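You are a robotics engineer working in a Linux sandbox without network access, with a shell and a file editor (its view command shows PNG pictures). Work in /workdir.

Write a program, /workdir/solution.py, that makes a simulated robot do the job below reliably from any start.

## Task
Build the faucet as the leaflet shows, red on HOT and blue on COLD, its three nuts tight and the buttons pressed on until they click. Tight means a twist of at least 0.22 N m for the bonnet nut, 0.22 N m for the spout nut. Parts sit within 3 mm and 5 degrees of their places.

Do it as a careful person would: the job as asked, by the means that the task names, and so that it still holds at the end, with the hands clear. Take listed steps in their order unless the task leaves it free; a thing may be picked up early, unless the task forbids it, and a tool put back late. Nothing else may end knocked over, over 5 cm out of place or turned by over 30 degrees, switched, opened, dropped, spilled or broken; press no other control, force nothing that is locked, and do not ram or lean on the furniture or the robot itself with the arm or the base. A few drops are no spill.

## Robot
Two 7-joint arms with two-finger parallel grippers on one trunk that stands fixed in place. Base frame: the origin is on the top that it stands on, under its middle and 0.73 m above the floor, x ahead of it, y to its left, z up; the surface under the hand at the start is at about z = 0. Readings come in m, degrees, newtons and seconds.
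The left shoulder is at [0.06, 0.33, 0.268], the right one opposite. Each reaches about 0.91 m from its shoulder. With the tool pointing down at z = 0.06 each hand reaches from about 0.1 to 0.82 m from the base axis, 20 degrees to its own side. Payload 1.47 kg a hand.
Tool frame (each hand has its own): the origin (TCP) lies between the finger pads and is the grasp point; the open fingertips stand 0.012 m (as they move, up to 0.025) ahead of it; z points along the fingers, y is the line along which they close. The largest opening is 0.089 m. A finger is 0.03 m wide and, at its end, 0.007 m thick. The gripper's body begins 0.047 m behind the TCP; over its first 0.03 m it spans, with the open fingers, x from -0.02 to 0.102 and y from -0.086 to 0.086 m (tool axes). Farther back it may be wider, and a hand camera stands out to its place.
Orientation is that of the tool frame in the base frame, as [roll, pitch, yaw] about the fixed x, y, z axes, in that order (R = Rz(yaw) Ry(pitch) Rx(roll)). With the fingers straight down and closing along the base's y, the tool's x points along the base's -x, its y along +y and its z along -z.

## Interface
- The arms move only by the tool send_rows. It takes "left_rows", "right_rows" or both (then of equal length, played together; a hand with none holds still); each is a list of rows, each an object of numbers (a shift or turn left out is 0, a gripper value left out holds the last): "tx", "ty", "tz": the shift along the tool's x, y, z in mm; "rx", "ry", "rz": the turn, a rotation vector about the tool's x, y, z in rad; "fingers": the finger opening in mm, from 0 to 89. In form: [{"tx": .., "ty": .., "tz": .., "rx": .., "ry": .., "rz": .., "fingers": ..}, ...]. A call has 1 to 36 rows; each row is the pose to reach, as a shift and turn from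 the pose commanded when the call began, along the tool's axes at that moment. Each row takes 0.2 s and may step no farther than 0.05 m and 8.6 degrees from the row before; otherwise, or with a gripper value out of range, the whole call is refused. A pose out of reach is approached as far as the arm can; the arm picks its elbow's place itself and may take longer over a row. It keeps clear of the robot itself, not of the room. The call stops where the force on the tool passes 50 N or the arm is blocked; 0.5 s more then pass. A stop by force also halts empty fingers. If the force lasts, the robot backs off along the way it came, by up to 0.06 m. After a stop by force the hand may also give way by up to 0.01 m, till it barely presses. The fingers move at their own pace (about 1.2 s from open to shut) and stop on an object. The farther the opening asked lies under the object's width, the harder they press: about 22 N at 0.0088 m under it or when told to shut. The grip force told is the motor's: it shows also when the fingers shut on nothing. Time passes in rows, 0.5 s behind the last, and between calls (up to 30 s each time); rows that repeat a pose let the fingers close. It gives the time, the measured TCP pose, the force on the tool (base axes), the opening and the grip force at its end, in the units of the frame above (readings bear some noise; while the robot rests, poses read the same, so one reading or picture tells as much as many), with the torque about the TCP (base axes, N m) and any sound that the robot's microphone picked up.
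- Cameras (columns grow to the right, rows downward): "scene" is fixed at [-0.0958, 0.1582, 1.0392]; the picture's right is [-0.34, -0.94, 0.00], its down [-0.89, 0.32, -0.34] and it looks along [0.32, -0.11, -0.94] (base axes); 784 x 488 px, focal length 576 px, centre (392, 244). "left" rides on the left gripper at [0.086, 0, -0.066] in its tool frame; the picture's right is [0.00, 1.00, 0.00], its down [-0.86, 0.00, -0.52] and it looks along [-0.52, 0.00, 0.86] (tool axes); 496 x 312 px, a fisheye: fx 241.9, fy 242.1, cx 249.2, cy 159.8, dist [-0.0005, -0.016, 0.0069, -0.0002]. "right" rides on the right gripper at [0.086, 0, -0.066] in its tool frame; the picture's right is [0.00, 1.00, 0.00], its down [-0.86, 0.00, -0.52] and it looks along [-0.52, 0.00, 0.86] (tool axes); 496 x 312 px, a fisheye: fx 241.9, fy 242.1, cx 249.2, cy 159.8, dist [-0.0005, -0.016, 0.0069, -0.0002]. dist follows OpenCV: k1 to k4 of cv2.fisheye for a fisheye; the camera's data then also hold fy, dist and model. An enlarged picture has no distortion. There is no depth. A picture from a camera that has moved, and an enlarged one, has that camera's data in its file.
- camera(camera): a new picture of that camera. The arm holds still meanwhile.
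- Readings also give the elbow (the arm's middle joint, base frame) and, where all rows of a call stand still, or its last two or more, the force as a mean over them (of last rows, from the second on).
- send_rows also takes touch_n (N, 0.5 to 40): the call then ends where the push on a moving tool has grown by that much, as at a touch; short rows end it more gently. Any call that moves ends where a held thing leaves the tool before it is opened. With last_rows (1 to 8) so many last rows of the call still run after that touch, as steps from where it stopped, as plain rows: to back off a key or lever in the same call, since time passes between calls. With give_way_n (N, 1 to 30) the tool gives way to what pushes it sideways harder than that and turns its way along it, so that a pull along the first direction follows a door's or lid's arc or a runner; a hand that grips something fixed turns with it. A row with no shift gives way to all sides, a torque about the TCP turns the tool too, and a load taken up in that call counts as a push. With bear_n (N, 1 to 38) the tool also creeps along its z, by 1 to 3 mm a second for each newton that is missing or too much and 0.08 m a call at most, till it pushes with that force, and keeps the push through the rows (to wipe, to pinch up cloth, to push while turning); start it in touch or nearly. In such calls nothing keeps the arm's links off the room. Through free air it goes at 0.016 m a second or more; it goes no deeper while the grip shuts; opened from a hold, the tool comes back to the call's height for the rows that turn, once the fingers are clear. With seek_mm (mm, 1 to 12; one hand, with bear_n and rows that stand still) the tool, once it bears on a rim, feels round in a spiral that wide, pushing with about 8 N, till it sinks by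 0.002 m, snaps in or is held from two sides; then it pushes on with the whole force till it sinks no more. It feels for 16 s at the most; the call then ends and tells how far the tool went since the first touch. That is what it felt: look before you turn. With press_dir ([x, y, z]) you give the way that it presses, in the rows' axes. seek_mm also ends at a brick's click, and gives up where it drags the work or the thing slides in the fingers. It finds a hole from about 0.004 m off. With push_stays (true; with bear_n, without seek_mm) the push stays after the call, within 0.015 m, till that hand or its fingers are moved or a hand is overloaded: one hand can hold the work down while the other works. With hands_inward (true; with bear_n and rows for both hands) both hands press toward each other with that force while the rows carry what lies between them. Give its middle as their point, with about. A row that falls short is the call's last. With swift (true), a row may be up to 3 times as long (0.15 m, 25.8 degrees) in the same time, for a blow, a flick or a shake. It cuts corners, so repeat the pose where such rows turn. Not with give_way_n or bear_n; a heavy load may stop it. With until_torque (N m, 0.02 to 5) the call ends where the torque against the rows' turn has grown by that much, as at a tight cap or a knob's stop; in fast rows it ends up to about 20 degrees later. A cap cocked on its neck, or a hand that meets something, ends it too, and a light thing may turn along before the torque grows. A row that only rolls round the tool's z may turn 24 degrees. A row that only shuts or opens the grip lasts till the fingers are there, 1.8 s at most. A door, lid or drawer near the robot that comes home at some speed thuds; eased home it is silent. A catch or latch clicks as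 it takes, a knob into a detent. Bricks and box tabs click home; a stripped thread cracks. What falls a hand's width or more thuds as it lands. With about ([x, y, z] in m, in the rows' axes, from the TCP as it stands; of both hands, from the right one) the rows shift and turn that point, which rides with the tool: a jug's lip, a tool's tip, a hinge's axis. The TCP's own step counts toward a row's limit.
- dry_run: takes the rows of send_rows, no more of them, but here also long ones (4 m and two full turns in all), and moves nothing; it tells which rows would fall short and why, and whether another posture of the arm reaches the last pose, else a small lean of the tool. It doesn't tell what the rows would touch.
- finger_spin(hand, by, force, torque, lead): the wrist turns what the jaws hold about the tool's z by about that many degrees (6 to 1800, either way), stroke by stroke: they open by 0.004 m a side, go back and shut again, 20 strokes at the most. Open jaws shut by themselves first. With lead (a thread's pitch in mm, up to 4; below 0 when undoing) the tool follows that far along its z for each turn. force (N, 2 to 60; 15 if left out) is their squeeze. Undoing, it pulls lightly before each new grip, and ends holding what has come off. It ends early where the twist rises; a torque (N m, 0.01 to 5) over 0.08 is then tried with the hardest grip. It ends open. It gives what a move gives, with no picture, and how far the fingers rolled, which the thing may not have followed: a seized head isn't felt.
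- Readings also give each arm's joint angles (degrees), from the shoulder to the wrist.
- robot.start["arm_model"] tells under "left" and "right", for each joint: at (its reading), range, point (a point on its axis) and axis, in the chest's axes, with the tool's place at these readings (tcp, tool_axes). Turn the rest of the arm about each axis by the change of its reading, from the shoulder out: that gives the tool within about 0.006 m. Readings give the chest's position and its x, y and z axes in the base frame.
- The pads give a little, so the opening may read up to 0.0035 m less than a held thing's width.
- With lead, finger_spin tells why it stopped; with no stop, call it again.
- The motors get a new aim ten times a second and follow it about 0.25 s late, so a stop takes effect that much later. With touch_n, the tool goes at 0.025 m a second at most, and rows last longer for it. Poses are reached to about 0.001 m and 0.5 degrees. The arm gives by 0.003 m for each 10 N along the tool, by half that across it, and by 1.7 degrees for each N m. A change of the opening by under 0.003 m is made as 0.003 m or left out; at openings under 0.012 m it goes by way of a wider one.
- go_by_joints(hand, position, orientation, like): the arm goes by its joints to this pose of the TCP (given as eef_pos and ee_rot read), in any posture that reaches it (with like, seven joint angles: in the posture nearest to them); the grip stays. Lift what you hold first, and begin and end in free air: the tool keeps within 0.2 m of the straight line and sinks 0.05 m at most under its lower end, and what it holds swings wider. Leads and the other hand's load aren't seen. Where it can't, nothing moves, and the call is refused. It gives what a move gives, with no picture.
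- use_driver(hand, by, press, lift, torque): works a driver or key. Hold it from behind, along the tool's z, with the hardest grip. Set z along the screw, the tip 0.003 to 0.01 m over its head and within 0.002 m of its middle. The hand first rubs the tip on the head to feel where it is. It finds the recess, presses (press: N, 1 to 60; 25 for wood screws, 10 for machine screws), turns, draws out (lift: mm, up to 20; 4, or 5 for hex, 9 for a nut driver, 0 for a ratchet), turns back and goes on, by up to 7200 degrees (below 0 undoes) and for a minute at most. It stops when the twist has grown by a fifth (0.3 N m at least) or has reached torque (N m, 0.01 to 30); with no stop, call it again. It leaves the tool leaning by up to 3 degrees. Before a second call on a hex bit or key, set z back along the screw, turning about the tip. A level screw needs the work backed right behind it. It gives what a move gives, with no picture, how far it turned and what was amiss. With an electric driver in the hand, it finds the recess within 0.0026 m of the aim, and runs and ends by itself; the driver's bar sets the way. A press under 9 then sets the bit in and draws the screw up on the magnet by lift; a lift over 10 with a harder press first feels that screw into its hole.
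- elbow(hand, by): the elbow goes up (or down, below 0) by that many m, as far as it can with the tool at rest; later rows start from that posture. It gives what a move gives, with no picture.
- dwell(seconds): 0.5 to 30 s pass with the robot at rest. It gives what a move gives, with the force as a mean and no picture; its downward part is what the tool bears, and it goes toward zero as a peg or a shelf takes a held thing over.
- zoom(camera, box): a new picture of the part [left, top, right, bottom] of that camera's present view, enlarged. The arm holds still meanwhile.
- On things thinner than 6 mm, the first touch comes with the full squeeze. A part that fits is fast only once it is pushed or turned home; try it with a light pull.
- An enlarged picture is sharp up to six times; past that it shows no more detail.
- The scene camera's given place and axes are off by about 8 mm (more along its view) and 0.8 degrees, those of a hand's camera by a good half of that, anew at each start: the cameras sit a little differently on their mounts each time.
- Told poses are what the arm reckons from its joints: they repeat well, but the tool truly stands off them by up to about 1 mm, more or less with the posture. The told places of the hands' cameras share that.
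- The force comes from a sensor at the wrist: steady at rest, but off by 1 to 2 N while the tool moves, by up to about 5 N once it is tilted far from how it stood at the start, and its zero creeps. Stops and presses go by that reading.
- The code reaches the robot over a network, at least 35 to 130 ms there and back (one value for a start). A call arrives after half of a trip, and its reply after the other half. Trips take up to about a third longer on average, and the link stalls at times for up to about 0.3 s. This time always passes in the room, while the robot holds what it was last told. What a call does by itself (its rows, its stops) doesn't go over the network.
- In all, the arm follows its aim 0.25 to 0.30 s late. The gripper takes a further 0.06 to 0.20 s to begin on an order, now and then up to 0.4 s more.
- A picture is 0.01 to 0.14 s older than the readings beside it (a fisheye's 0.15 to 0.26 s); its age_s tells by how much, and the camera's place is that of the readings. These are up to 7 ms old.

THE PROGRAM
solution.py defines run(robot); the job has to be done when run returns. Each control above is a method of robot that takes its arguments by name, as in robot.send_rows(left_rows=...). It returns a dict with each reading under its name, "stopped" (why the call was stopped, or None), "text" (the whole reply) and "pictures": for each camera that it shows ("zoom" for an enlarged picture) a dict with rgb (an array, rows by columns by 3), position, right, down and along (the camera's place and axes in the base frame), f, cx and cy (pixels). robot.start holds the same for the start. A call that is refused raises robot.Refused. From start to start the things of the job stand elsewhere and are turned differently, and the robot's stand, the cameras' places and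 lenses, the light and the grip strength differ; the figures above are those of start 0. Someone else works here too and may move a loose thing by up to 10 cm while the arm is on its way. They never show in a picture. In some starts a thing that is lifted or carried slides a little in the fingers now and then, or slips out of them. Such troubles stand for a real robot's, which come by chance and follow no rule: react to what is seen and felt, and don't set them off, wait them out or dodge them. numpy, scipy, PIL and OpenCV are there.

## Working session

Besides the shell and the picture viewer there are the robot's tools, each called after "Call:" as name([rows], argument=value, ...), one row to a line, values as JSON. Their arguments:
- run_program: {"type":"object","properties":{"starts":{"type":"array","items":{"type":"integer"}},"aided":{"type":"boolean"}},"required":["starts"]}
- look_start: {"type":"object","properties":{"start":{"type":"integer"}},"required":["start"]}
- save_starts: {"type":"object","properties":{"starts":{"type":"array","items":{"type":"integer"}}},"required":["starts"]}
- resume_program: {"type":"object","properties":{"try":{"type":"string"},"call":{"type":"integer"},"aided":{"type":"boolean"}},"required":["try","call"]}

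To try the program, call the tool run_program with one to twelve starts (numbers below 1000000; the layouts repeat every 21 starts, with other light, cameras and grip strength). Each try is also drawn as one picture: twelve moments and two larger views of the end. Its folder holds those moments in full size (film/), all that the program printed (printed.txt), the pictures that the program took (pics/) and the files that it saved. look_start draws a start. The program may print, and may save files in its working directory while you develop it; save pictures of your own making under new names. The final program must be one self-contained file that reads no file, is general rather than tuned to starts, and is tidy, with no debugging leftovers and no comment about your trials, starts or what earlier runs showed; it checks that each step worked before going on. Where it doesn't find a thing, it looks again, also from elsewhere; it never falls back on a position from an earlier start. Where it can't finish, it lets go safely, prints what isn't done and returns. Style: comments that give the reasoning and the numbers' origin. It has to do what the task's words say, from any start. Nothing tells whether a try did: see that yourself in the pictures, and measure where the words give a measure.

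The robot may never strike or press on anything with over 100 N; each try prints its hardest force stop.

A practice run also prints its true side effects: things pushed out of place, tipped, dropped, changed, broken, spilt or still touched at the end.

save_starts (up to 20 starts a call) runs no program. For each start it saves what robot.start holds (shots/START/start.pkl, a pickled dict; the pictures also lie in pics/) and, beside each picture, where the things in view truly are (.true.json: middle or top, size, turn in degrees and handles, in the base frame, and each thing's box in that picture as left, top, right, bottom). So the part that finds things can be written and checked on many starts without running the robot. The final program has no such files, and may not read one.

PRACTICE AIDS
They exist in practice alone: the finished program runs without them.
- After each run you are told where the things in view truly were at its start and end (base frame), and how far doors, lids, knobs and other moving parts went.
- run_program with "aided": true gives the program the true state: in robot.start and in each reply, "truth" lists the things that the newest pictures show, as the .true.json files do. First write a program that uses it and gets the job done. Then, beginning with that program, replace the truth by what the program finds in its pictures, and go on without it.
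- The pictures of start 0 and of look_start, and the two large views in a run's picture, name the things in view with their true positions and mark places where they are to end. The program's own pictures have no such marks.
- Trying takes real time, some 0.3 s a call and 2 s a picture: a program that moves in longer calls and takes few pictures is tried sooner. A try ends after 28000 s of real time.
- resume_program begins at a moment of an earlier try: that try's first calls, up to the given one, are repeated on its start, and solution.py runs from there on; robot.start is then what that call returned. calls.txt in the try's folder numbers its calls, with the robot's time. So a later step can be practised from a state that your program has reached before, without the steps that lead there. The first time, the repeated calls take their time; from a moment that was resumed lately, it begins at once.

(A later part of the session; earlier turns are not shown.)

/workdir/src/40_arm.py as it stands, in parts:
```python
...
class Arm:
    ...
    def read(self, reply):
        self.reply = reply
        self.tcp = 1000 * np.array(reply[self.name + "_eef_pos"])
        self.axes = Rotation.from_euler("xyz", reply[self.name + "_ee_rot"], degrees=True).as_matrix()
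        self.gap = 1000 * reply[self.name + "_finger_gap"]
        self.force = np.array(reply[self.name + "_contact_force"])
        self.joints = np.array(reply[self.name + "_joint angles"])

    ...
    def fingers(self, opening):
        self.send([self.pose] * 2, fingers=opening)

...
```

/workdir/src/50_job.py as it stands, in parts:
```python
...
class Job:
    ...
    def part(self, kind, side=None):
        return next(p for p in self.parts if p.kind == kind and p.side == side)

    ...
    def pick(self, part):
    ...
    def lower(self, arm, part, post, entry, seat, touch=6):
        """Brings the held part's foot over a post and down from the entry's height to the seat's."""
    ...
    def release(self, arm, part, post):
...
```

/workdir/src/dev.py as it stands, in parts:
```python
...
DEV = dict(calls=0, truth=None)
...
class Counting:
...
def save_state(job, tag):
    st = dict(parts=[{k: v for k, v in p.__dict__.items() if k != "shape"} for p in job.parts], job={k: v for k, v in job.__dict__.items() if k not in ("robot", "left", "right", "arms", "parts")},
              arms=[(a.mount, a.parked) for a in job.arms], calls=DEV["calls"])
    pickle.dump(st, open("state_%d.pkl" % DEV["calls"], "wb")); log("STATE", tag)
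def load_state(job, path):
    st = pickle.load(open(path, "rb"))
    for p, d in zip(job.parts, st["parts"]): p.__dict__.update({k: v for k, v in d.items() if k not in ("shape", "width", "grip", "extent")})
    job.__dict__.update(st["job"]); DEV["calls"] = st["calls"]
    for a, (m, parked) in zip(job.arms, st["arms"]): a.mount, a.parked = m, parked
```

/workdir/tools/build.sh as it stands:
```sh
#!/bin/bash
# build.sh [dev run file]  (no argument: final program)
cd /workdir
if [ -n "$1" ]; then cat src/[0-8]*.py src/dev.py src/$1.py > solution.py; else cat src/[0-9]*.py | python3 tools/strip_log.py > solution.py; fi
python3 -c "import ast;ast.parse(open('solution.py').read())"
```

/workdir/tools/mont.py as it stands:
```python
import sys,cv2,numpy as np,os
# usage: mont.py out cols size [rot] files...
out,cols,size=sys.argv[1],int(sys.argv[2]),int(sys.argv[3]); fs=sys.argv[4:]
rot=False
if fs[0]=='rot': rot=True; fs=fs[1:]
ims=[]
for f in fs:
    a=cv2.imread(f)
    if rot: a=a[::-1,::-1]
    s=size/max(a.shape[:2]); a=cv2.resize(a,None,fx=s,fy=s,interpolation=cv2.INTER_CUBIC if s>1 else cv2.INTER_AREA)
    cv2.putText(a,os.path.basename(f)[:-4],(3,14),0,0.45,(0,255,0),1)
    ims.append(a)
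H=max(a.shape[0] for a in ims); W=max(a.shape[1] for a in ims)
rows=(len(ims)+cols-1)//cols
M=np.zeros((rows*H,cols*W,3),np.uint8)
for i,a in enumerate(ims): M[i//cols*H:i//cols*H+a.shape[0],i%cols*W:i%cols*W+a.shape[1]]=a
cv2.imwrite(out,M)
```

```bash
cd /workdir; cat src/30_room.py src/40_arm.py
```

```text
# ---------------------------------------------------------------- the hand and the room around it

class Pose(namedtuple("Pose", "tcp yaw lean")):
    """A downward tool: yaw is the bearing of its camera side, and lean raises that side."""

    @property
    def axes(self):
        return Rotation.from_euler("ZXY", [self.yaw, 180, self.lean], degrees=True).as_matrix()

    def moved(self, shift):
        return self._replace(tcp=self.tcp + shift)

    def at_height(self, z):
        return self._replace(tcp=at_height(self.tcp, z))


CAMERA_PLACE = np.array([86.0, 0.0, -66.0])
CAMERA_AXES = np.array([[0, 1, 0], [-0.8567, 0, -0.5158], [-0.5158, 0, 0.8567]])


def fingertip(gap):
    """How far the tips stand ahead of the TCP: they swing on 55 mm links, from 12 mm when open."""
    return np.sqrt(55.0 ** 2 - (gap / 2 - 8.9) ** 2) - 30.0


def box_points(xs, ys, zs, spacing=12.0):
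    """Points on the twelve edges of a box."""
    ticks = [np.linspace(a, b, int(abs(b - a) / spacing) + 2) for a, b in (xs, ys, zs)]
    grid = np.stack(np.meshgrid(*ticks), -1).reshape(-1, 3)
    ends = sum(np.isclose(grid[:, k], t[0]) * 1 + np.isclose(grid[:, k], t[-1]) for k, t in enumerate(ticks))
    return grid[ends >= 2]


def hand_points(gap):
    """The gripper's outline in tool axes, as measured in side views of it."""
    tip, half = fingertip(gap), gap / 2
    link = min(half + 52, 87)
    finger = np.vstack([box_points((-15, 15), (half, half + 7), (tip - 10, tip), 8),
                        box_points((-15, 15), (half, half + 13), (tip - 40, tip - 11)),
                        box_points((-14, 14), (half + 19, half + 19), (tip - 42, tip - 42)),
                        box_points((-8, 8), ((half + link) / 2 + 12, link), (tip - 85, tip - 62))])
    wrist = [radius * heading(np.arange(0, 360, 20.0)) - depth * UP
             for radius, depth in ((42, 150), (52, 170), (48, 220), (48, 290))]
    return np.vstack([finger, finger * [1, -1, 1], *wrist,
                      box_points((-27, 27), (-50, 50), (-100, -45), 18),
                      box_points((-57, -35), (-20, 20), (-125, -80), 18),
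                      box_points((72, 107), (-18, 18), (-105, -60), 18)])


def prism(centre, top, radius=0.0, yaw=0.0, length=0.0, width=0.0):
    """Something that stands on the table: a box in plan, rounded off by the radius."""
    return [centre[0], centre[1], top, radius, *heading(yaw)[:2], length / 2, width / 2]


def plan_distances(points, prisms):
    x, y, _, radius, cos, sin, along, across = np.transpose(prisms)
    dx, dy = points[..., :1] - x, points[..., 1:2] - y
    u, v = abs(dx * cos + dy * sin) - along, abs(dy * cos - dx * sin) - across
    return np.hypot(np.maximum(u, 0), np.maximum(v, 0)) + np.minimum(np.maximum(u, v), 0) - radius


def clearance(points, prisms):
    """The least distance of the points from the prisms; below zero they are inside one."""
    above = points[..., 2:] - np.transpose(prisms)[2]
    return np.maximum(plan_distances(points, prisms), above).min()


def rise_needed(points, prisms, margin):
    """How far the points must go up to pass over the prisms."""
    over = plan_distances(points, prisms) < margin
    return np.where(over, np.transpose(prisms)[2] + margin - points[..., 2:], -np.inf).max()


# ---------------------------------------------------------------- one arm

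# The trunk between the arms: a foot with a bracket at 120 mm, and a mast that leans back from it.
TRUNK = [prism((0, 0), 60, 50), prism((0, 0), 130, 8, 0, 110, 50), prism((-10, 0), 900, 28)]
COLUMN_RADIUS = 54.0  # an arm's base column, and the narrow side of its shoulder


class Arm:
    def __init__(self, robot, name):
        self.robot, self.name = robot, name
        self.side = 1 if name == "left" else -1
        self.shoulder = np.array([60.0, 330.0 * self.side, 268.0])
        self.other_shoulder = self.shoulder * [1, -1, 1]
        self.columns = TRUNK + [prism(s, top, radius) for s in (self.shoulder, self.other_shoulder)
                                for top, radius in ((900, COLUMN_RADIUS), (12, 64))]
        lens = robot.start["pictures"][name]
        self.lens = lens["f"], np.array([lens["cx"], lens["cy"]]), np.array(lens["rgb"].shape[1::-1])
        self.mount = np.zeros(6)
        self.load = np.zeros((0, 3))  # points of what it carries, in tool axes
        self.parked = False
        self.read(robot.start)
        self.aim = self.tcp, self.axes
        self.opening = self.gap
        self.pose = self.measured()

    def read(self, reply):
        self.reply = reply
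        self.tcp = 1000 * np.array(reply[self.name + "_eef_pos"])
        self.axes = Rotation.from_euler("xyz", reply[self.name + "_ee_rot"], degrees=True).as_matrix()
        self.gap = 1000 * reply[self.name + "_finger_gap"]
        self.force = np.array(reply[self.name + "_contact_force"])
        self.joints = np.array(reply[self.name + "_joint angles"])

    def measured(self):
        yaw = bearing(self.axes[:, 1]) + 90
        lean = np.degrees(np.arctan2(self.axes[:, 2] @ heading(yaw), -self.axes[2, 2]))
        return Pose(self.tcp, yaw, lean)

    def wrist_turn(self, pose):
        """About the last joint's angle: zero with the camera facing away from the shoulder."""
        return wrap(pose.yaw - bearing(pose.tcp - 247 * pose.axes[:, 2] - self.shoulder))

    def strain(self, pose):
        """Below zero where the arm is at ease in the pose, and above zero out of its reach.

        From the arm's model: the wrist joint lies 247 mm behind the TCP and 76 mm aside, and the
        elbow folds it to between 140 and 648 mm from the shoulder."""
        along = pose.axes[:, 2]
        flange = pose.tcp - 247 * along - self.shoulder
        out = heading(bearing(flange))
        span = np.linalg.norm(flange - 76 * unit(out - along * (out @ along)))
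        return max(145 - span, span - 635, 190 - flat(flange), abs(self.wrist_turn(pose)) - 162)

    # ---- moves

    def rows(self, poses):
        tcp, axes = self.aim
        rows = []
        for pose in poses:
            step = np.r_[(pose.tcp - tcp) @ axes, Rotation.from_matrix(axes.T @ pose.axes).as_rotvec()]
            rows.append(dict(zip(("tx", "ty", "tz", "rx", "ry", "rz"), map(float, step))))
        return rows

    def send(self, poses, fingers=None, **options):
        """Plays poses as rows; gives the reason if the robot stopped short."""
        for first in range(0, len(poses), 36):
            chunk = poses[first:first + 36]
            rows = self.rows(chunk)
            if fingers is not None:
                self.opening = float(np.clip(fingers, 0, 89))
                for row in rows:
                    row["fingers"] = self.opening
            self.read(self.robot.send_rows(**{self.name + "_rows": rows}, **options))
            self.parked = False
            goal = chunk[-1]
            if self.reply["stopped"] or options.keys() - {"touch_n"} or np.linalg.norm(goal.tcp - self.tcp) > 4:
                self.resume()
                return self.reply["stopped"]
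            # Rows count from the commanded pose, which the readings scatter around by 0.3 mm; a
            # quarter of each difference keeps the record of it from drifting.
            error = Rotation.from_matrix(goal.axes.T @ self.axes).as_rotvec()
            self.aim = goal.tcp + (self.tcp - goal.tcp) / 4, goal.axes @ turn(error / 4)
            self.pose = goal
        return None

    def resume(self):
        """After a move whose end the robot chose, goes on from where the tool is."""
        self.aim = self.tcp, self.axes
        self.pose = self.measured()

    def between(self, start, end, step=40.0, around=False):
        """Poses from start to end; around swings about the shoulder instead of going straight."""
        a, b = start.tcp - self.shoulder, end.tcp - self.shoulder
        swing = wrap(bearing(b) - bearing(a))
        spin = wrap(end.yaw - start.yaw)
        if around:  # turn the way that keeps the last joint inside its range
            spin += 360 * round((swing + self.wrist_turn(end) - self.wrist_turn(start) - spin) / 360)
        length = np.linalg.norm(b - a)
        if around:
            length = np.hypot(length, np.radians(swing) * max(flat(a), flat(b)) / 2)
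        count = int(np.ceil(max(length / step, np.hypot(spin, end.lean - start.lean) / 7.5, 1)))
        poses = []
        for t in np.arange(1, count + 1) / count:
            tcp = a + t * (b - a)
            if around:
                radius = flat(a) + t * (flat(b) - flat(a))
                tcp = radius * heading(bearing(a) + t * swing) + tcp[2] * UP
            poses.append(Pose(self.shoulder + tcp, start.yaw + t * spin,
                              start.lean + t * (end.lean - start.lean)))
        return poses

    def line(self, end, step=25.0, rest=0, **options):
        return self.send(self.between(self.pose, end, step) + [end] * rest, **options)

    def fingers(self, opening):
        self.send([self.pose] * 2, fingers=opening)

    def body(self, pose, gap=None):
        points = np.vstack([hand_points(self.gap if gap is None else gap), self.load])
        return pose.tcp + points @ pose.axes.T

    def gate(self, pose):
        """The nearest pose from which the hand may turn freely, with a clear way to it."""
        for distance in range(0, 241, 30):
            options = []
            for angle in range(-120, 121, 20):
                gate = pose.moved(distance * heading(angle))
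                room = plan_distances(gate.tcp, self.columns).min()
                if room > 135 and self.strain(Pose(gate.tcp, bearing(gate.tcp - self.shoulder), 0)) < 0:
                    leg = self.between(pose, gate, 20)
                    if max(map(self.strain, leg)) <= max(self.strain(pose), 0):
                        options.append((min(clearance(self.body(p), self.columns) for p in leg), angle))
            if options and max(options)[0] >= min(clearance(self.body(pose), self.columns), 12) - 1:
                return pose.moved(distance * heading(max(options)[1]))
        return pose

    def route(self, goal, obstacles, margin=20.0, floor=0.0):
        """Up, across just high enough to clear everything by the margin, and down to the goal."""
        start = self.pose
        height = max(min(start.tcp[2], goal.tcp[2]), floor)
        for _ in range(3):
            first, last = start.at_height(max(height, start.tcp[2])), goal.at_height(max(height, goal.tcp[2]))
            if np.linalg.norm(last.tcp - first.tcp) < 30 and abs(wrap(last.yaw - first.yaw)) < 10:
                stops = [first, first, last, last]
            else:
                stops = [first, self.gate(first), self.gate(last), last]
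            legs = list(zip(stops, stops[1:], (False, True, False)))
            level = [p.at_height(0) for a, b, around in legs for p in self.between(a, b, 20, around)]
            needed = max(rise_needed(self.body(p), obstacles, margin) for p in level)
            if needed <= height:
                break
            height = needed + 1
        legs = [(start, first, False)] + legs + [(last, goal, False)]
        return [p for a, b, around in legs if a.yaw != b.yaw or np.linalg.norm(a.tcp - b.tcp) > 0.5 or b is goal
                for p in self.between(a, b, 40, around)]

    def can_follow(self, poses):
        keep = np.unique(np.linspace(0, len(poses) - 1, min(len(poses), 36)).round().astype(int))
        reply = self.robot.dry_run(**{self.name + "_rows": self.rows([poses[k] for k in keep])})
        return "every row is in reach" in reply["text"]

    # ---- pictures

    def camera(self):
        return mounted((CAMERA_AXES @ self.axes.T, self.tcp + self.axes @ CAMERA_PLACE), self.mount)

    def zoom(self, point, radius):
        """An enlarged picture of the ball of that radius around a point."""
        focal, centre, size = self.lens
        axes, eye = self.camera()
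        q = axes @ (point - eye)
        # The fisheye is equidistant to within a pixel or two.
        middle = centre + focal * np.arctan2(flat(q), q[2]) * q[:2] / max(flat(q), 1e-6)
        half = max(focal * np.arctan(radius / np.linalg.norm(q)), 36)  # smaller boxes gain nothing
        middle = np.clip(middle, 20, size - 20)
        box = np.r_[np.maximum(middle - half, 0), np.minimum(middle + half, size)]
        reply = self.robot.zoom(camera=self.name, box=[int(v) for v in box])
        return View(reply["pictures"]["zoom"], self.mount)
```

```bash
cd /workdir; cat src/50_job.py src/dev.py src/dev_run.py src/dev_x.py
```

```text
# ---------------------------------------------------------------- handling

class Job:
    def __init__(self, robot):
        self.robot = robot
        self.left, self.right = self.arms = Arm(robot, "left"), Arm(robot, "right")
        self.parts = [Part(kind) for kind in ("plate", "diverter", "ring", "spout", "spout nut")]
        self.parts += [Part(kind, side) for kind in ("seal", "cartridge", "bonnet nut", "shroud", "handle", "button")
                       for side in ("hot", "cold")]
        self.posts = {}  # by hand and name: each arm has its own small errors
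        self.middle, self.front = None, None
        self.fixtures = {}

    def part(self, kind, side=None):
        return next(p for p in self.parts if p.kind == kind and p.side == side)

    def obstacles(self, without=None):
        ahead = -heading(self.front)
        prisms = [prism((0, 0), 0, 2000), prism(self.middle, 62, 0, self.front, 90, 290),
                  prism(self.middle, 78, 0, self.front, 54, 258), *self.fixtures.values()]
        for name, top in POST_TOP.items():
            prisms.append(prism(self.post(self.right, name), top, 15))
        for k in range(8):
            prisms.append(prism(self.middle + (150 + 20 * k) * ahead, 35 * (k + 1), 0, self.front, 20, 420))
        for part in self.parts:
            if part.foot is None or part is without:
                continue
            top = part.foot[2] + part.shape.height
            if part.kind == "plate":
                prisms.append(prism(part.foot, top, 0, part.yaw, 258, 54))
            elif part.kind == "spout":
                prisms.append(prism(part.foot, top, part.extent))
                for out in range(30, 181, 20):
                    prisms.append(prism(part.foot + out * heading(part.yaw), part.foot[2] + min(35 + 0.38 * out, 84), 12))
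            else:
                prisms.append(prism(part.foot, top, part.extent))
        return prisms

    def post(self, arm, name):
        return self.posts[arm.name][name]

    def park(self, arm):
        """Swings an arm outward, which turns the narrow side of its shoulder to the work."""
        if not arm.parked:
            out = 60.0 * arm.side
            goal = Pose(at_height(arm.shoulder + 410 * heading(out), 380), out - 90 * arm.side, 0)
            self.check(arm.send(arm.route(goal, self.obstacles(), 40, floor=380)))
            arm.parked = True

    def check(self, stopped):
        if stopped:
            raise Trouble(stopped)

    def go(self, arm, goal, without=None, **options):
        self.park(self.left if arm is self.right else self.right)
        self.check(arm.send(arm.route(goal, self.obstacles(without)) + [goal], **options))

    def calibrate(self, arm):
        """Finds the camera's mounting error and the posts, from views of the posts all round."""
        main = self.front + 90 * arm.side
        shots = [("centre", main + 80 * arm.side, 50, ["centre"]),
                 ("centre", main + 80 * arm.side, 150, ["hot", "cold"]),
                 ("centre", main - 70 * arm.side, 50, ["centre"]),
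                 ("centre", main, 50, ["centre"]), ("hot", main, 50, ["hot"]), ("cold", main, 50, ["cold"])]
        names, sights = list(POST_TOP), []
        for over, yaw, height, targets in shots:
            self.go(arm, Pose(at_height(self.post(arm, over), POST_TOP["centre"] + height), yaw, 0))
            for name in targets:
                view = arm.zoom(self.post(arm, name), 27)
                fit = fit_outline(view, CENTRE_POST if name == "centre" else SIDE_POST, self.post(arm, name),
                                  reach=12, sigma=(20, 20, 6))
                log("cal", name, fit)
                if fit.score > 0.45:
                    sights.append((names.index(name), view.told, view.axes @ (fit.foot - view.eye)))

        def errors(x):
            out = [x[:3] / 25, x[3:6] / 0.04]  # the told 5 mm and 0.008 rad, against 0.2 mm a sight
            for k, told, seen in sights:
                axes, eye = mounted(told, x[:6])
                miss = axes @ (at_height(x[6 + 2 * k:], POST_TOP[names[k]]) - eye) - seen
                out.append(miss - 0.6 * unit(seen) * (miss @ unit(seen)))  # depth is the weaker measure
            return np.concatenate(out)

        start = np.concatenate([arm.mount] + [self.post(arm, name)[:2] for name in names])
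        result = least_squares(errors, start, x_scale=[1, 1, 1, 0.005, 0.005, 0.005] + [1] * 6)
        arm.mount = result.x[:6]
        self.posts[arm.name] = {name: at_height(result.x[6 + 2 * k:], POST_TOP[name]) for k, name in enumerate(names)}
        self.middle = self.post(arm, "centre")
        self.front = bearing(self.post(arm, "hot") - self.post(arm, "cold")) + 90
        log("mount", arm.name, arm.mount * [1, 1, 1, 1000, 1000, 1000], self.posts[arm.name], "rms", np.std(result.fun[6:]))

    def grasp_pose(self, part, yaw, lean):
        """The tool on the part, with the lower corner of the fingertips at the grip's height or above."""
        pose = Pose(part.foot, yaw, lean)
        tips = max(part.grip, 1.5 + 15 * abs(np.sin(np.radians(lean))))
        return pose.moved(tips * UP - fingertip(part.width) * pose.axes[:, 2])

    def plan_grasp(self, part):
        prisms = self.obstacles(part)[1:]
        yaws = {"plate": part.yaw + np.array([0, 180]), "spout": part.yaw + np.array([180]),
                "handle": part.yaw + np.arange(45, 360, 90)}.get(part.kind, np.arange(0, 360, 15.0))
        hand = hand_points(part.width + 14)
        options = []
        for arm in self.arms:
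            for lean in (0, 8, -8, 16, -16, 24, -24):
                for yaw in yaws:
                    pose = self.grasp_pose(part, yaw, lean)
                    hover = pose.moved(HOVER * UP)
                    strain = max(arm.strain(pose), arm.strain(hover))
                    if strain > 0:
                        continue
                    points = pose.tcp + hand @ pose.axes.T
                    room = min(clearance(points, prisms), clearance(points, arm.columns) - 4)
                    top = part.foot + part.shape.height * UP
                    eye = hover.tcp + hover.axes @ CAMERA_PLACE
                    sight = clearance(top + np.linspace(0.1, 1, 12)[:, None] * (eye - top), prisms + arm.columns)
                    if room > 2:
                        cost = (1.5 * abs(lean) + 3 * max(0, 12 - room) + 2 * np.clip(part.shape.radius - sight, 0, 20)
                                + 0.3 * max(0, strain + 30) + 0.03 * abs(arm.wrist_turn(pose))
                                + 0.02 * flat(pose.tcp - arm.shoulder) + 4 * arm.parked)
                        options.append((cost, room, arm, pose))
        for cost, room, arm, pose in sorted(options, key=lambda o: o[0])[:12]:
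            self.park(self.left if arm is self.right else self.right)
            ok = arm.can_follow(arm.route(pose.moved(HOVER * UP), self.obstacles()) + [pose])
            log("plan", part.name, arm.name, pose, "cost", cost, "room", room, ok)
            if ok:
                return arm, pose
        raise Trouble("no hand can get at it")

    def look_closely(self, arm, part):
        view = arm.zoom(part.foot + part.shape.height / 2 * UP, max(part.extent, part.shape.height / 3) + 12)
        fit = fit_outline(view, part.shape, part.foot, reach=12, sigma=(20, 20, 0.5))
        log("look", part.name, fit, "off", fit.foot - part.foot)
        if fit.score < 0.3:
            raise Trouble("not seen")
        part.foot = fit.foot
        return view

    def pick(self, part):
        arm, pose = self.plan_grasp(part)
        self.go(arm, pose.moved(HOVER * UP), fingers=part.width + 14)
        self.look_closely(arm, part)
        pose = self.grasp_pose(part, pose.yaw, pose.lean)
        self.check(arm.line(pose.moved((part.shape.height - part.grip + 8) * UP)))
        self.check(arm.line(pose, 4, touch_n=8))
        log("at grasp", arm.tcp - pose.tcp, arm.force)
        arm.fingers(part.width - 9)
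        log("gripped", part.name, arm.gap, arm.reply[arm.name + "_finger_force"], arm.force, arm.tcp - pose.tcp)
        part.held = (part.foot - arm.tcp) @ arm.axes * [1, 0, 1], UP @ arm.axes
        part.held_yaw = part.yaw - arm.pose.yaw if part.kind not in ("plate", "handle") else round((part.yaw - arm.pose.yaw) / 45) * 45
        self.check(arm.line(pose.moved(30 * UP), 5))
        log("lifted", arm.gap, arm.force)
        part.foot = None
        foot, axis = part.held
        arm.load = np.vstack([foot + part.extent * heading(np.arange(0, 360, 30.0)) @ frame_around(axis).T]
                             + ([foot + box_points((-129, 129), (-27, 27), (0, 0), 20)] if part.kind == "plate" else [])
                             + ([foot + box_points((-190, 0), (-12, 12), (-15, -15), 20)] if part.kind == "spout" else []))
        return arm

    def look_in_hand(self, arm, part):
        foot, axis = arm.tcp + arm.axes @ part.held[0], arm.axes @ part.held[1]
        view = arm.zoom(foot + part.shape.height / 2 * axis, max(part.shape.radius, part.shape.height / 2) + 8)

        def hidden(points):
            local = (points - arm.tcp) @ arm.axes
            at_edge = local + ((15 - local[:, :1]) / (86 - local[:, :1])).clip(0) * (CAMERA_PLACE - local)
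            return (abs(local[:, 1]) > arm.gap / 2 + 1.5) & (at_edge[:, 2] < fingertip(arm.gap) + 1)

        fit = fit_outline(view, part.shape, foot, axis, reach=6, sigma=(3, 1, 3), tilts=[arm.axes[:, 1]], hidden=hidden)
        held = (fit.foot - arm.tcp) @ arm.axes, fit.axis @ arm.axes
        log("in hand", part.name, "score", fit.score, "shift", held[0] - part.held[0], "tilt", angle_between(held[1], part.held[1]), held)
        if fit.score > 0.3:
            part.held = held
        return view

    def holding_at(self, part, foot, yaw):
        """The pose that stands the held part upright with its foot there."""
        offset, axis = part.held
        pose = Pose(foot, yaw, np.degrees(np.arctan2(axis[0], -axis[2])))
        return pose.moved(-pose.axes @ offset)

    def plan_place(self, arm, part, foot):
        period = {"plate": 180, "spout": 360, "handle": 90, "cartridge": 45}.get(part.kind)
        main = self.front + 90 * arm.side
        if period:
            yaws = self.front + 90 * (part.kind == "plate") - part.held_yaw + np.arange(0, 360, period)
        else:
            yaws = main + np.arange(0, 360, 15)
        prisms = self.obstacles()

        def cost(yaw):
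            pose = self.holding_at(part, foot, yaw)
            room = clearance(pose.tcp + hand_points(part.width + 8)[-260:] @ pose.axes.T, prisms)
            return abs(wrap(yaw - main)) + 50 * max(0, arm.strain(pose) + 5) + 20 * max(0, 10 - room)

        return min(yaws, key=cost)

    def lower(self, arm, part, post, entry, seat, touch=6):
        """Brings the held part's foot over a post and down from the entry's height to the seat's."""
        place = self.post(arm, post)
        yaw = self.plan_place(arm, part, at_height(place, seat))
        self.go(arm, self.holding_at(part, at_height(place, max(entry, POST_TOP["centre"] * (part.kind == "plate")) + 21), yaw))
        self.look_in_hand(arm, part)
        self.check(arm.line(self.holding_at(part, at_height(place, entry + 4), yaw), 6, rest=1))
        goal = self.holding_at(part, at_height(place, seat), yaw)
        stopped = arm.line(goal, 1.5, touch_n=touch)
        log("lowered", part.name, "foot", arm.tcp + arm.axes @ part.held[0] - at_height(place, 0), "force", arm.force, "stop", stopped, sounds(arm.reply))

    def release(self, arm, part, post):
        foot = arm.tcp + arm.axes @ part.held[0]
        arm.fingers(part.width + 8)
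        log("released", arm.gap, sounds(arm.reply))
        arm.load = np.zeros((0, 3))
        part.foot, part.fitted, part.yaw = at_height(self.post(arm, post), foot[2]), True, self.front + 90 * (part.kind == "plate")
        self.check(arm.line(arm.pose.at_height(max(arm.pose.tcp[2] + 50, 190))))
        view = arm.zoom(part.foot + part.shape.height * 0.7 * UP, 32)
        best = max((fit_outline(view, part.shape, part.foot - d * UP, reach=1.5, sigma=(0.5, 0.5, 4)) for d in (0, 4, 8, 12, 16, 20)), key=lambda f: f.score)
        log("after", part.name, best.score, best.foot - at_height(self.post(arm, post), 0))
        log_truth(self.robot, part)


HOVER = 65.0


import pickle, os, time
np.set_printoptions(precision=2, suppress=True, linewidth=200)
DEV = dict(calls=0, truth=None)
def fmt(a):
    if isinstance(a, (float, np.floating)): return "%.2f" % a
    if isinstance(a, tuple): return "(" + " ".join(fmt(x) for x in a) + ")"
    if isinstance(a, dict): return " ".join(k + "=" + fmt(x) for k, x in a.items())
    return str(a)
def log(*a): print("[%d]" % DEV["calls"], *[fmt(x) for x in a])
def sounds(r):
    known = ("clock", "left", "right", "chest")
    return [l for l in r["text"].split("\n") if not l.startswith(known)]
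TRUE_NAME = {"plate": "cover plate", "diverter": "spray diverter", "ring": "bearing ring", "spout": "swivel spout", "seal": "valve seal", "shroud": "valve shroud", "handle": "cross handle"}
def log_truth(robot, part):
    n = TRUE_NAME.get(part.kind, part.name if part.kind in ("cartridge", "button") else part.kind)
    for t in DEV["truth"] or []:
        if t["name"] == n: log("   TRUE", n, t["centre"], t["foot_top_z"], "yaw", t["yaw"], "tilt", t["tilt"])
class Counting:
    def __init__(self, robot): self.r = robot; self.start = robot.start; self.Refused = robot.Refused
    def __getattr__(self, name):
        def call(**kw):
            out = getattr(self.r, name)(**kw); DEV["calls"] += 1
            if out.get("truth"): DEV["truth"] = out["truth"]
            return out
        return call
def save_state(job, tag):
    st = dict(parts=[{k: v for k, v in p.__dict__.items() if k != "shape"} for p in job.parts], job={k: v for k, v in job.__dict__.items() if k not in ("robot", "left", "right", "arms", "parts")},
              arms=[(a.mount, a.parked) for a in job.arms], calls=DEV["calls"])
    pickle.dump(st, open("state_%d.pkl" % DEV["calls"], "wb")); log("STATE", tag)
def load_state(job, path):
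    st = pickle.load(open(path, "rb"))
    for p, d in zip(job.parts, st["parts"]): p.__dict__.update({k: v for k, v in d.items() if k not in ("shape", "width", "grip", "extent")})
    job.__dict__.update(st["job"]); DEV["calls"] = st["calls"]
    for a, (m, parked) in zip(job.arms, st["arms"]): a.mount, a.parked = m, parked


def run(robot):
    robot = Counting(robot)
    job = Job(robot)
    truth = list(robot.start["truth"])
    for part in job.parts:
        n = TRUE_NAME.get(part.kind, part.name if part.kind in ("cartridge", "button") else part.kind)
        t = next((t for t in truth if t["name"] == n), None)
        if t:
            truth.remove(t)
            part.foot = at_height(1000 * np.array(t["centre"]), 1000 * t["foot_top_z"][0]); part.yaw = t["yaw"]
    job.part("spout nut").foot = np.array([450., -261, 0])
    s = job.part("spout"); s.yaw -= 90; s.foot = s.foot - 83 * heading(s.yaw)
    job.middle, job.front = np.array([359., -50, 125]), 180.
    for h in ("left", "right"): job.posts[h] = {n: np.array([359., y, POST_TOP[n]]) for n, y in (("hot", 52), ("centre", -50), ("cold", -152))}
    d = job.part("diverter"); job.fixtures["holder"] = prism(d.foot, 24, 0, d.yaw, 150, 50)
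    job.calibrate(job.left); job.calibrate(job.right)
    save_state(job, "calibrated")
    p = job.part("plate"); arm = job.pick(p); job.lower(arm, p, "centre", 125, 55); job.release(arm, p, "centre")
    save_state(job, "plate")
    p = job.part("diverter"); arm = job.pick(p); job.lower(arm, p, "centre", 125, 125 - 20); job.release(arm, p, "centre")
    save_state(job, "diverter")
    for side in ("hot", "cold"):
        p = job.part("seal", side); arm = job.pick(p); job.lower(arm, p, side, 109, 109 - 6); job.release(arm, p, side)
    save_state(job, "seals")
    p = job.part("ring"); arm = job.pick(p); job.lower(arm, p, "centre", 132, 65); job.release(arm, p, "centre")
    save_state(job, "ring")
    for side in ("hot", "cold"):
        p = job.part("cartridge", side); arm = job.pick(p); job.lower(arm, p, side, 109, 109 - 26); job.release(arm, p, side)
    save_state(job, "cartridges")


def run(robot):
    robot = Counting(robot)
    job = Job(robot)
    load_state(job, "/workdir/runs/009_start0/state_57.pkl")
    p = job.part("seal", "hot"); arm = job.left
    for grip, ask, rest in ((7, 10, 0), (7, 0, 3), (4, 10, 3)):
        p.grip = grip
        if grip == 7 and ask == 10: arm, pose = job.plan_grasp(p)
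        job.go(arm, pose.moved(HOVER * UP), fingers=33)
        job.look_closely(arm, p)
        pose = job.grasp_pose(p, pose.yaw, pose.lean)
        arm.line(pose.moved(15 * UP)); arm.line(pose, 4, touch_n=8)
        arm.fingers(ask); log(arm.gap, arm.reply["left_finger_force"], arm.tcp - pose.tcp)
        if rest: arm.send([arm.pose] * rest); log(arm.gap, arm.reply["left_finger_force"])
        arm.zoom(p.foot + 7 * UP, 20)
        for z in (4, 15, 30, 60):
            log(z, arm.line(pose.moved(z * UP), 5), arm.gap, arm.reply["left_finger_force"])
            if z in (4, 30): arm.zoom(p.foot + (7 + z) * UP, 20)
        arm.line(pose.moved(1 * UP), 5); arm.fingers(33)
```

View /workdir/start0/pics/000_scene.png

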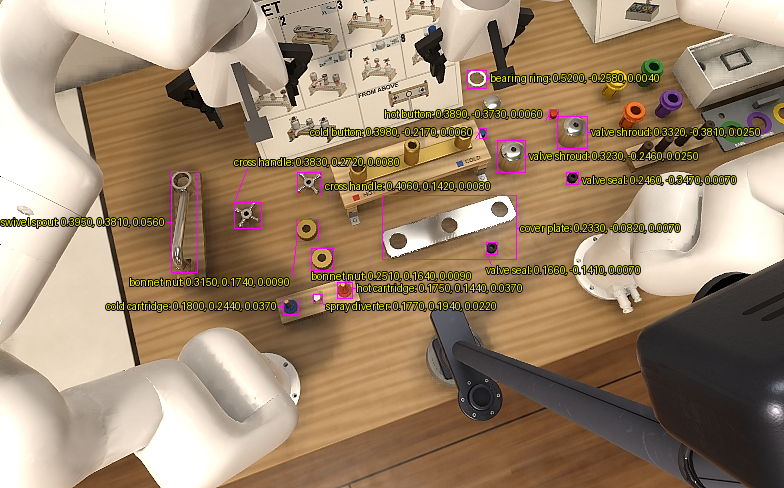

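```bash
cd /workdir; cat runs/009_start0/printed.txt | cut -c1-260; ls runs/009_start0 runs/009_start0/pics runs/009_start0/film; ls v tools
```

```text
[3] cal centre ([361.08 -50.7  126.06] [0. 0. 1.] 0.90)
[5] cal hot ([360.25  51.59 109.15] [0. 0. 1.] 0.95)
[6] cal cold ([ 360.75 -153.01  109.21] [0. 0. 1.] 0.90)
[8] cal centre ([357.24 -50.36 125.53] [0. 0. 1.] 0.89)
[10] cal centre ([358.54 -52.13 125.82] [0. 0. 1.] 0.85)
[12] cal hot ([358.55  49.78 109.08] [0. 0. 1.] 0.95)
[14] cal cold ([ 358.41 -154.06  109.53] [0. 0. 1.] 0.87)
[14] mount left [-0.35  1.21  1.33 -0.9   0.52  3.  ] hot=[358.81  51.54 109.2 ] centre=[358.97 -50.04 125.  ] cold=[ 358.69 -152.41  109.2 ] rms 0.14
[17] cal centre ([358.43 -51.16 123.03] [0. 0. 1.] 0.90)
[19] cal hot ([358.17  51.02 106.02] [0. 0. 1.] 0.95)
[20] cal cold ([ 357.19 -153.19  106.08] [0. 0. 1.] 0.92)
[22] cal centre ([362.31 -51.98 122.43] [0. 0. 1.] 0.90)
[24] cal centre ([360.   -53.02 122.53] [0. 0. 1.] 0.86)
[26] cal hot ([359.83  48.55 105.85] [0. 0. 1.] 0.92)
[28] cal cold ([ 359.91 -155.1   105.98] [0. 0. 1.] 0.94)
[28] mount right [-0.09 -0.52 -3.58 -0.02  1.62 -4.49] hot=[360.05  51.18 109.2 ] centre=[360.29 -51.   125.  ] cold=[ 360.1  -152.66  109.2 ] rms 0.13
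[28] STATE calibrated
[29] plan plate right ([233.   -82.    24.44] 89.00 0) cost 26.57 room 5.50 True
[31] look plate ([233.06 -82.27  -0.28] [0. 0. 1.] 0.71) off [ 0.06 -0.27 -0.28]
[33] at grasp [ 0.44  0.67 -0.05] [ 0.1 -0.1  0. ]
[34] gripped plate 54.10 19.00 [-0.3  0.1 -0.1] [ 0.24  0.47 -0.25]
[35] lifted 54.10 [-0.1 -0.2 -2.1]
[37] in hand plate score 0.80 shift [ 0.19 -0.22 -0.26] tilt 0.32 ([-0.24 -0.22 23.92] [ 0. -0. -1.])
[40] lowered plate foot [-0.1   0.09 63.48] force [-0.2 -0.3 -1.5] stop stopped in row 12 (right hand): the force on the tool changed by as much as was asked; the commanded pose now lies on the row's line, as far along as the tool got ["stopped in row 12 (righ
[41] released 61.50 []
[43] after plate 0.43 [ 1.12  0.08 63.36]
[43]    TRUE cover plate [0.36, -0.05, 0.07] [0.063, 0.077] yaw -90.00 tilt 0
[43] STATE plate
[44] plan diverter right ([177.   194.    51.93] 75.00 0) cost 37.50 room 3.10 True
[46] look diverter ([177.61 193.18   5.46] [0. 0. 1.] 0.77) off [ 0.61 -0.82  0.46]
[48] at grasp [ 0.19 -0.38 -1.2 ] [-0.1  0.   0.2]
[49] gripped diverter 12.40 17.20 [0.  0.  0.2] [ 0.29 -0.28 -1.1 ]
[50] lifted 12.40 [ 0.   0.  -0.3]
[52] in hand diverter score 0.55 shift [-0.25 -0.51 -7.9 ] tilt 0.05 ([ 0.1  -0.51 37.94] [-0. -0. -1.])
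[54] lowered diverter foot [ -0.26   0.1  112.16] force [0.2 0.1 0.4] stop stopped in row 15 (right hand): the force on the tool changed by as much as was asked; the commanded pose now lies on the row's line, as far along as the tool got ["stopped in row 15 (r
[55] released 20.40 []
[57] after diverter 0.67 [  0.66   0.34 100.18]
[57]    TRUE spray diverter [0.36, -0.05, 0.116] [0.099, 0.133] yaw -80.00 tilt 0
[57] STATE diverter
[59] plan hot seal left ([ 166. -141.   32.] 285.00 0) cost 13.73 room 76.00 True
[61] look hot seal ([ 165.43 -141.52    0.08] [0. 0. 1.] 0.87) off [-0.57 -0.52  0.08]
[63] at grasp [ 0.07  0.32 -0.78] [-0.1  0.4  0.3]
[64] gripped hot seal 17.70 13.70 [-0.2  0.2  0.2] [-0.03  0.22 -0.88]
Traceback (most recent call last):
  File "solution.py", line 848, in run
    p = job.part("seal", side); arm = job.pick(p); job.lower(arm, p, side, 109, 109 - 6); job.release(arm, p, side)
                                      ~~~~~~~~^^^
  File "solution.py", line 716, in pick
    self.check(arm.line(pose.moved(30 * UP), 5))
    ~~~~~~~~~~^^^^^^^^^^^^^^^^^^^^^^^^^^^^^^^^^^
  File "solution.py", line 617, in check
    raise Trouble(stopped)
<run_path>.Trouble: stopped in row 6 (left hand): the held thing left the tool; the commanded pose is now the measured one
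runs/009_start0:
calls.txt
film
film.png
pics
printed.txt
solution.py
state_28.pkl
state_43.pkl
state_57.pkl

runs/009_start0/film:
00_0s.png
01_11s.png
02_18s.png
03_34s.png
04_46s.png
05_56s.png
06_62s.png
07_80s.png
08_93s.png
09_108s.png
10_115s.png
11_121s.png

runs/009_start0/pics:
000_left.json
000_left.png
000_right.json
000_right.png
000_scene.json
000_scene.png
005_zoom.json
005_zoom.png
007_zoom.json
007_zoom.png
008_zoom.json
008_zoom.png
011_zoom.json
011_zoom.png
013_zoom.json
013_zoom.png
016_zoom.json
016_zoom.png
018_zoom.json
018_zoom.png
023_zoom.json
023_zoom.png
025_zoom.json
025_zoom.png
026_zoom.json
026_zoom.png
029_zoom.json
029_zoom.png
031_zoom.json
031_zoom.png
034_zoom.json
034_zoom.png
036_zoom.json
036_zoom.png
040_zoom.json
040_zoom.png
047_zoom.json
047_zoom.png
055_zoom.json
055_zoom.png
058_zoom.json
058_zoom.png
066_zoom.json
066_zoom.png
072_zoom.json
072_zoom.png
078_zoom.json
078_zoom.png
tools:
an1.py
an2.py
an3.py
an4.py
an5.py
an6.py
build.sh
devlib.py
geo.py
mont.py
t1.py
truth.py

v:
Q.pkl
a.png
b.png
c.png
sc0.png
sc1.png
sc2.png
sc3.png
sc4.png
x0.npy
x1.npy
x2.npy
```

```bash
cd /workdir; cat >> src/dev.py <<'EOF'
def resumed(robot, path, start=0):
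    robot = Counting(robot)
    st = pickle.load(open(path, "rb"))
    reply = robot.dwell(seconds=0.5)
    pics = st.get("pictures") or pickle.load(open("/workdir/shots/%d/start.pkl" % start, "rb"))["pictures"]
    robot.start = dict(reply, pictures=pics)
    job = Job(robot); load_state(job, path); DEV["calls"] += 1
    return robot, job
EOF
python3 - <<'EOF'
s=open('/workdir/src/dev_x.py').read()
s=s.replace('''    robot = Counting(robot)
    job = Job(robot)
    load_state(job, "/workdir/runs/009_start0/state_57.pkl")
''','''    robot, job = resumed(robot, "/workdir/runs/009_start0/state_57.pkl")
''')
open('/workdir/src/dev_x.py','w').write(s)
EOF
tools/build.sh dev_x; tail -5 runs/009_start0/calls.txt; ls shots/0
```

```text
61 115.1 s zoom
62 116.2 s send_rows
63 117.6 s send_rows
64 119.6 s send_rows
65 121.4 s send_rows
pics
start.pkl
```

Call:
resume_program(try="009_start0", call=57, aided=true)

```text
start 0: the program ran to its end; ended at 164 s after 47 calls; force stops 0; side effects: none; picture: runs/011_start0/film.png
truly, at the start (base frame, m): cover plate middle [0.233, -0.082, 0.007], turned -91.0 degrees; valve seal middle [0.166, -0.141, 0.007], turned -103.0 degrees; hot cartridge middle [0.175, 0.144, 0.037], turned -93.0 degrees; valve shroud middle [0.323, -0.246, 0.025], turned -92.0 degrees; cross handle middle [0.406, 0.142, 0.008], turned -70.0 degrees; valve seal middle [0.246, -0.347, 0.007], turned -120.0 degrees; cold cartridge middle [0.18, 0.244, 0.037], turned -93.0 degrees; valve shroud middle [0.332, -0.381, 0.025], turned -93.0 degrees; cross handle middle [0.383, 0.272, 0.008], turned -47.0 degrees; spray diverter middle [0.177, 0.194, 0.022], turned -93.0 degrees; bearing ring middle [0.52, -0.258, 0.004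], turned -72.0 degrees; swivel spout middle [0.395, 0.381, 0.056], turned -101.0 degrees; bonnet nut middle [0.251, 0.164, 0.009], turned -97.0 degrees; hot button middle [0.389, -0.373, 0.006], turned -124.0 degrees; bonnet nut middle [0.315, 0.174, 0.009], turned -68.0 degrees; cold button middle [0.398, -0.217, 0.006], turned -121.0 degrees
truly, at the end (base frame, m): cover plate middle [0.36, -0.05, 0.07], turned -90.0 degrees; valve seal middle [0.162, -0.14, 0.007], turned -99.0 degrees; hot cartridge middle [0.175, 0.144, 0.037], turned -92.0 degrees; valve shroud middle [0.323, -0.246, 0.025], turned -92.0 degrees; cross handle middle [0.406, 0.142, 0.008], turned -70.0 degrees; valve seal middle [0.246, -0.347, 0.007], turned -120.0 degrees; cold cartridge middle [0.18, 0.244, 0.037], turned -92.0 degrees; valve shroud middle [0.332, -0.381, 0.025], turned -93.0 degrees; cross handle middle [0.383, 0.272, 0.008], turned -47.0 degrees; spray diverter middle [0.36, -0.05, 0.116], turned -80.0 degrees; bearing ring middle [0.52, -0.258, 0.004], turned -72.0 degrees; swivel spout middle [0.395, 0.381, 0.056], turned -101.0 degrees; bonnet nut middle [0.251, 0.164, 0.009], turned -97.0 degrees; hot button middle [0.389, -0.373, 0.006], turned -124.0 degrees; bonnet nut middle [0.315, 0.174, 0.009], turned -68.0 degrees; cold button middle [0.398, -0.217, 0.006], turned -121.0 degrees
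[60] plan hot seal left ([ 166. -141.   32.] 285.00 0) cost 13.73 room 76.00 True
[62] look hot seal ([ 165.08 -141.19    0.24] [0. 0. 1.] 0.87) off [-0.92 -0.19  0.24]
[65] 17.70 14.20 [0.02 0.29 0.67]
[67] 4 None 17.70 14.10
[69] 15 None 17.70 13.40
[70] 30 None 17.70 13.50
[72] 60 None 17.70 13.80
[76] look hot seal ([ 163.87 -140.97    0.33] [0. 0. 1.] 0.89) off [-1.21  0.22  0.1 ]
[79] 16.80 21.40 [ 0.03 -0.33  0.47]
[80] 16.80 22.10
[82] 4 None 16.80 21.60
[84] 15 None 16.80 22.20
[85] 30 None 16.80 22.20
[87] 60 None 16.80 21.70
[91] look hot seal ([ 162.35 -140.3     0.43] [0. 0. 1.] 0.89) off [-1.52  0.68  0.1 ]
[94] 17.20 15.80 [0.05 0.1  0.28]
[95] 17.20 14.70
[97] 4 None 17.20 15.50
[99] 15 None 17.20 15.50
[100] 30 None 17.20 15.50
[102] 60 None 17.20 15.90
```

```bash
cd /workdir; ls runs/011_start0/pics | grep png | tr '\n' ' '; python3 tools/mont.py v/a.png 4 330 $(ls runs/011_start0/pics/*zoom.png | tail -12)
```

```text
074_zoom.png 081_zoom.png 085_zoom.png 087_zoom.png 091_zoom.png 097_zoom.png 102_zoom.png 105_zoom.png 108_zoom.png 114_zoom.png 120_zoom.png 122_zoom.png 125_zoom.png 
```

View /workdir/v/a.png

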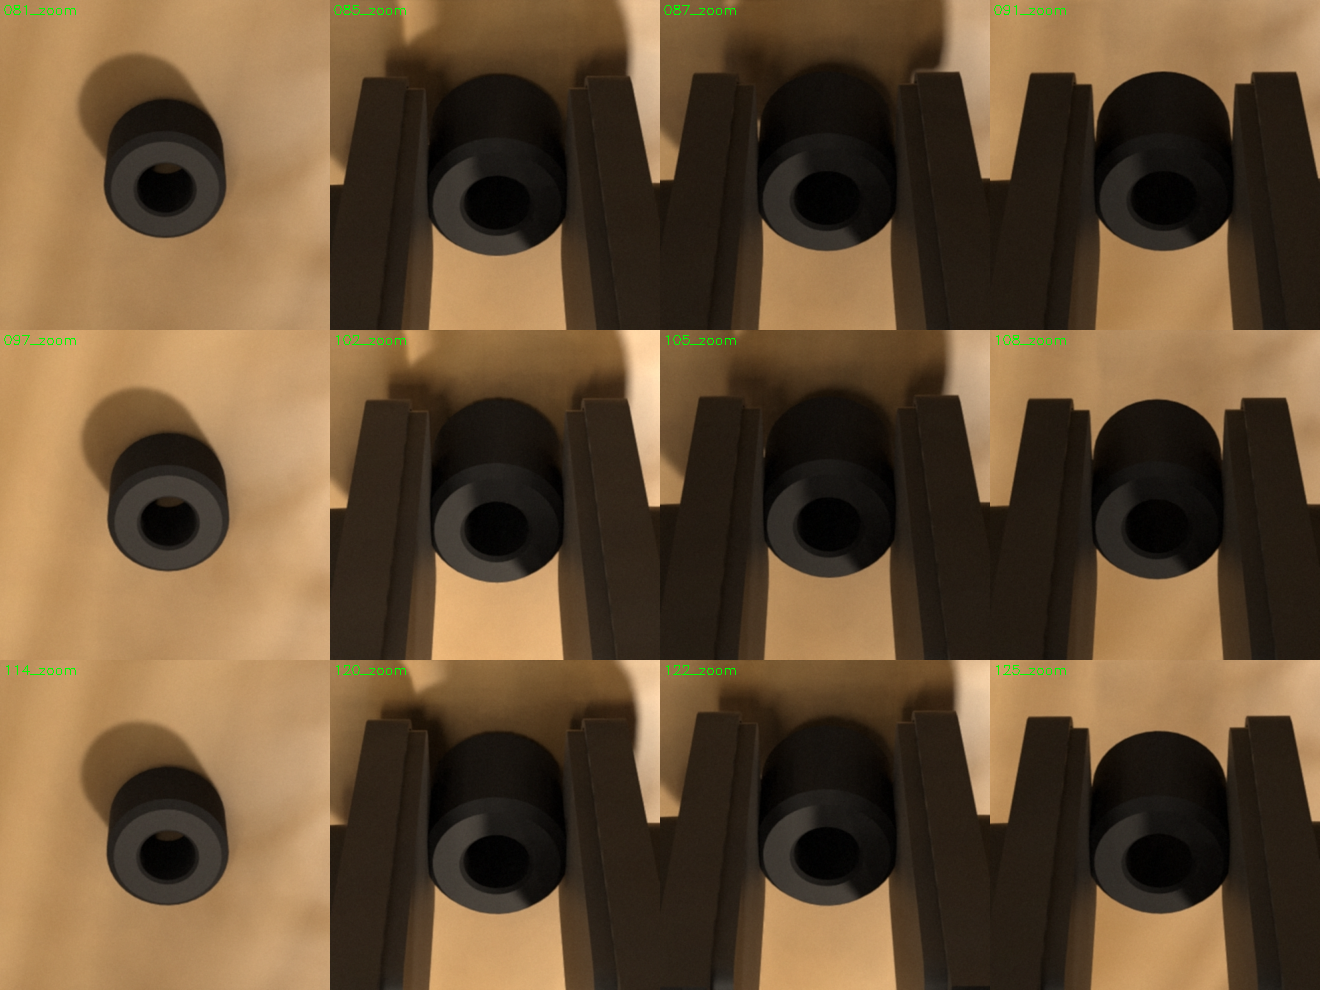

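```bash
cd /workdir; python3 - <<'EOF'
s=open('/workdir/src/50_job.py').read()
s=s.replace("arm.fingers(part.width - 9)","arm.fingers(0)")
open('/workdir/src/50_job.py','w').write(s)
s=open('/workdir/src/dev.py').read()
s=s.replace('''    return [l for l in r["text"].split("\\n") if not l.startswith(known)]''','''    return [l[:400] for l in r["text"].split("\\n") if not l.startswith(known) and not l.startswith("stopped in row")]''')
open('/workdir/src/dev.py','w').write(s)
s=open('/workdir/src/50_job.py').read()
s=s.replace('''"stop", stopped, sounds''','''"stop", (stopped or "")[:75], sounds''')
open('/workdir/src/50_job.py','w').write(s)
EOF
cat > src/dev_x.py <<'EOF'


def run(robot):
    robot, job = resumed(robot, "/workdir/runs/009_start0/state_57.pkl")
    for side in ("hot", "cold"):
        p = job.part("seal", side); arm = job.pick(p); job.lower(arm, p, side, 109, 109 - 6); job.release(arm, p, side)
    save_state(job, "seals")
    p = job.part("ring"); arm = job.pick(p); job.lower(arm, p, "centre", 132, 70); job.release(arm, p, "centre")
    save_state(job, "ring")
    for side in ("hot", "cold"):
        p = job.part("cartridge", side); arm = job.pick(p); job.lower(arm, p, side, 109, 109 - 26); job.release(arm, p, side)
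    save_state(job, "cartridges")
EOF
tools/build.sh dev_x
```

```text
(no output)
```

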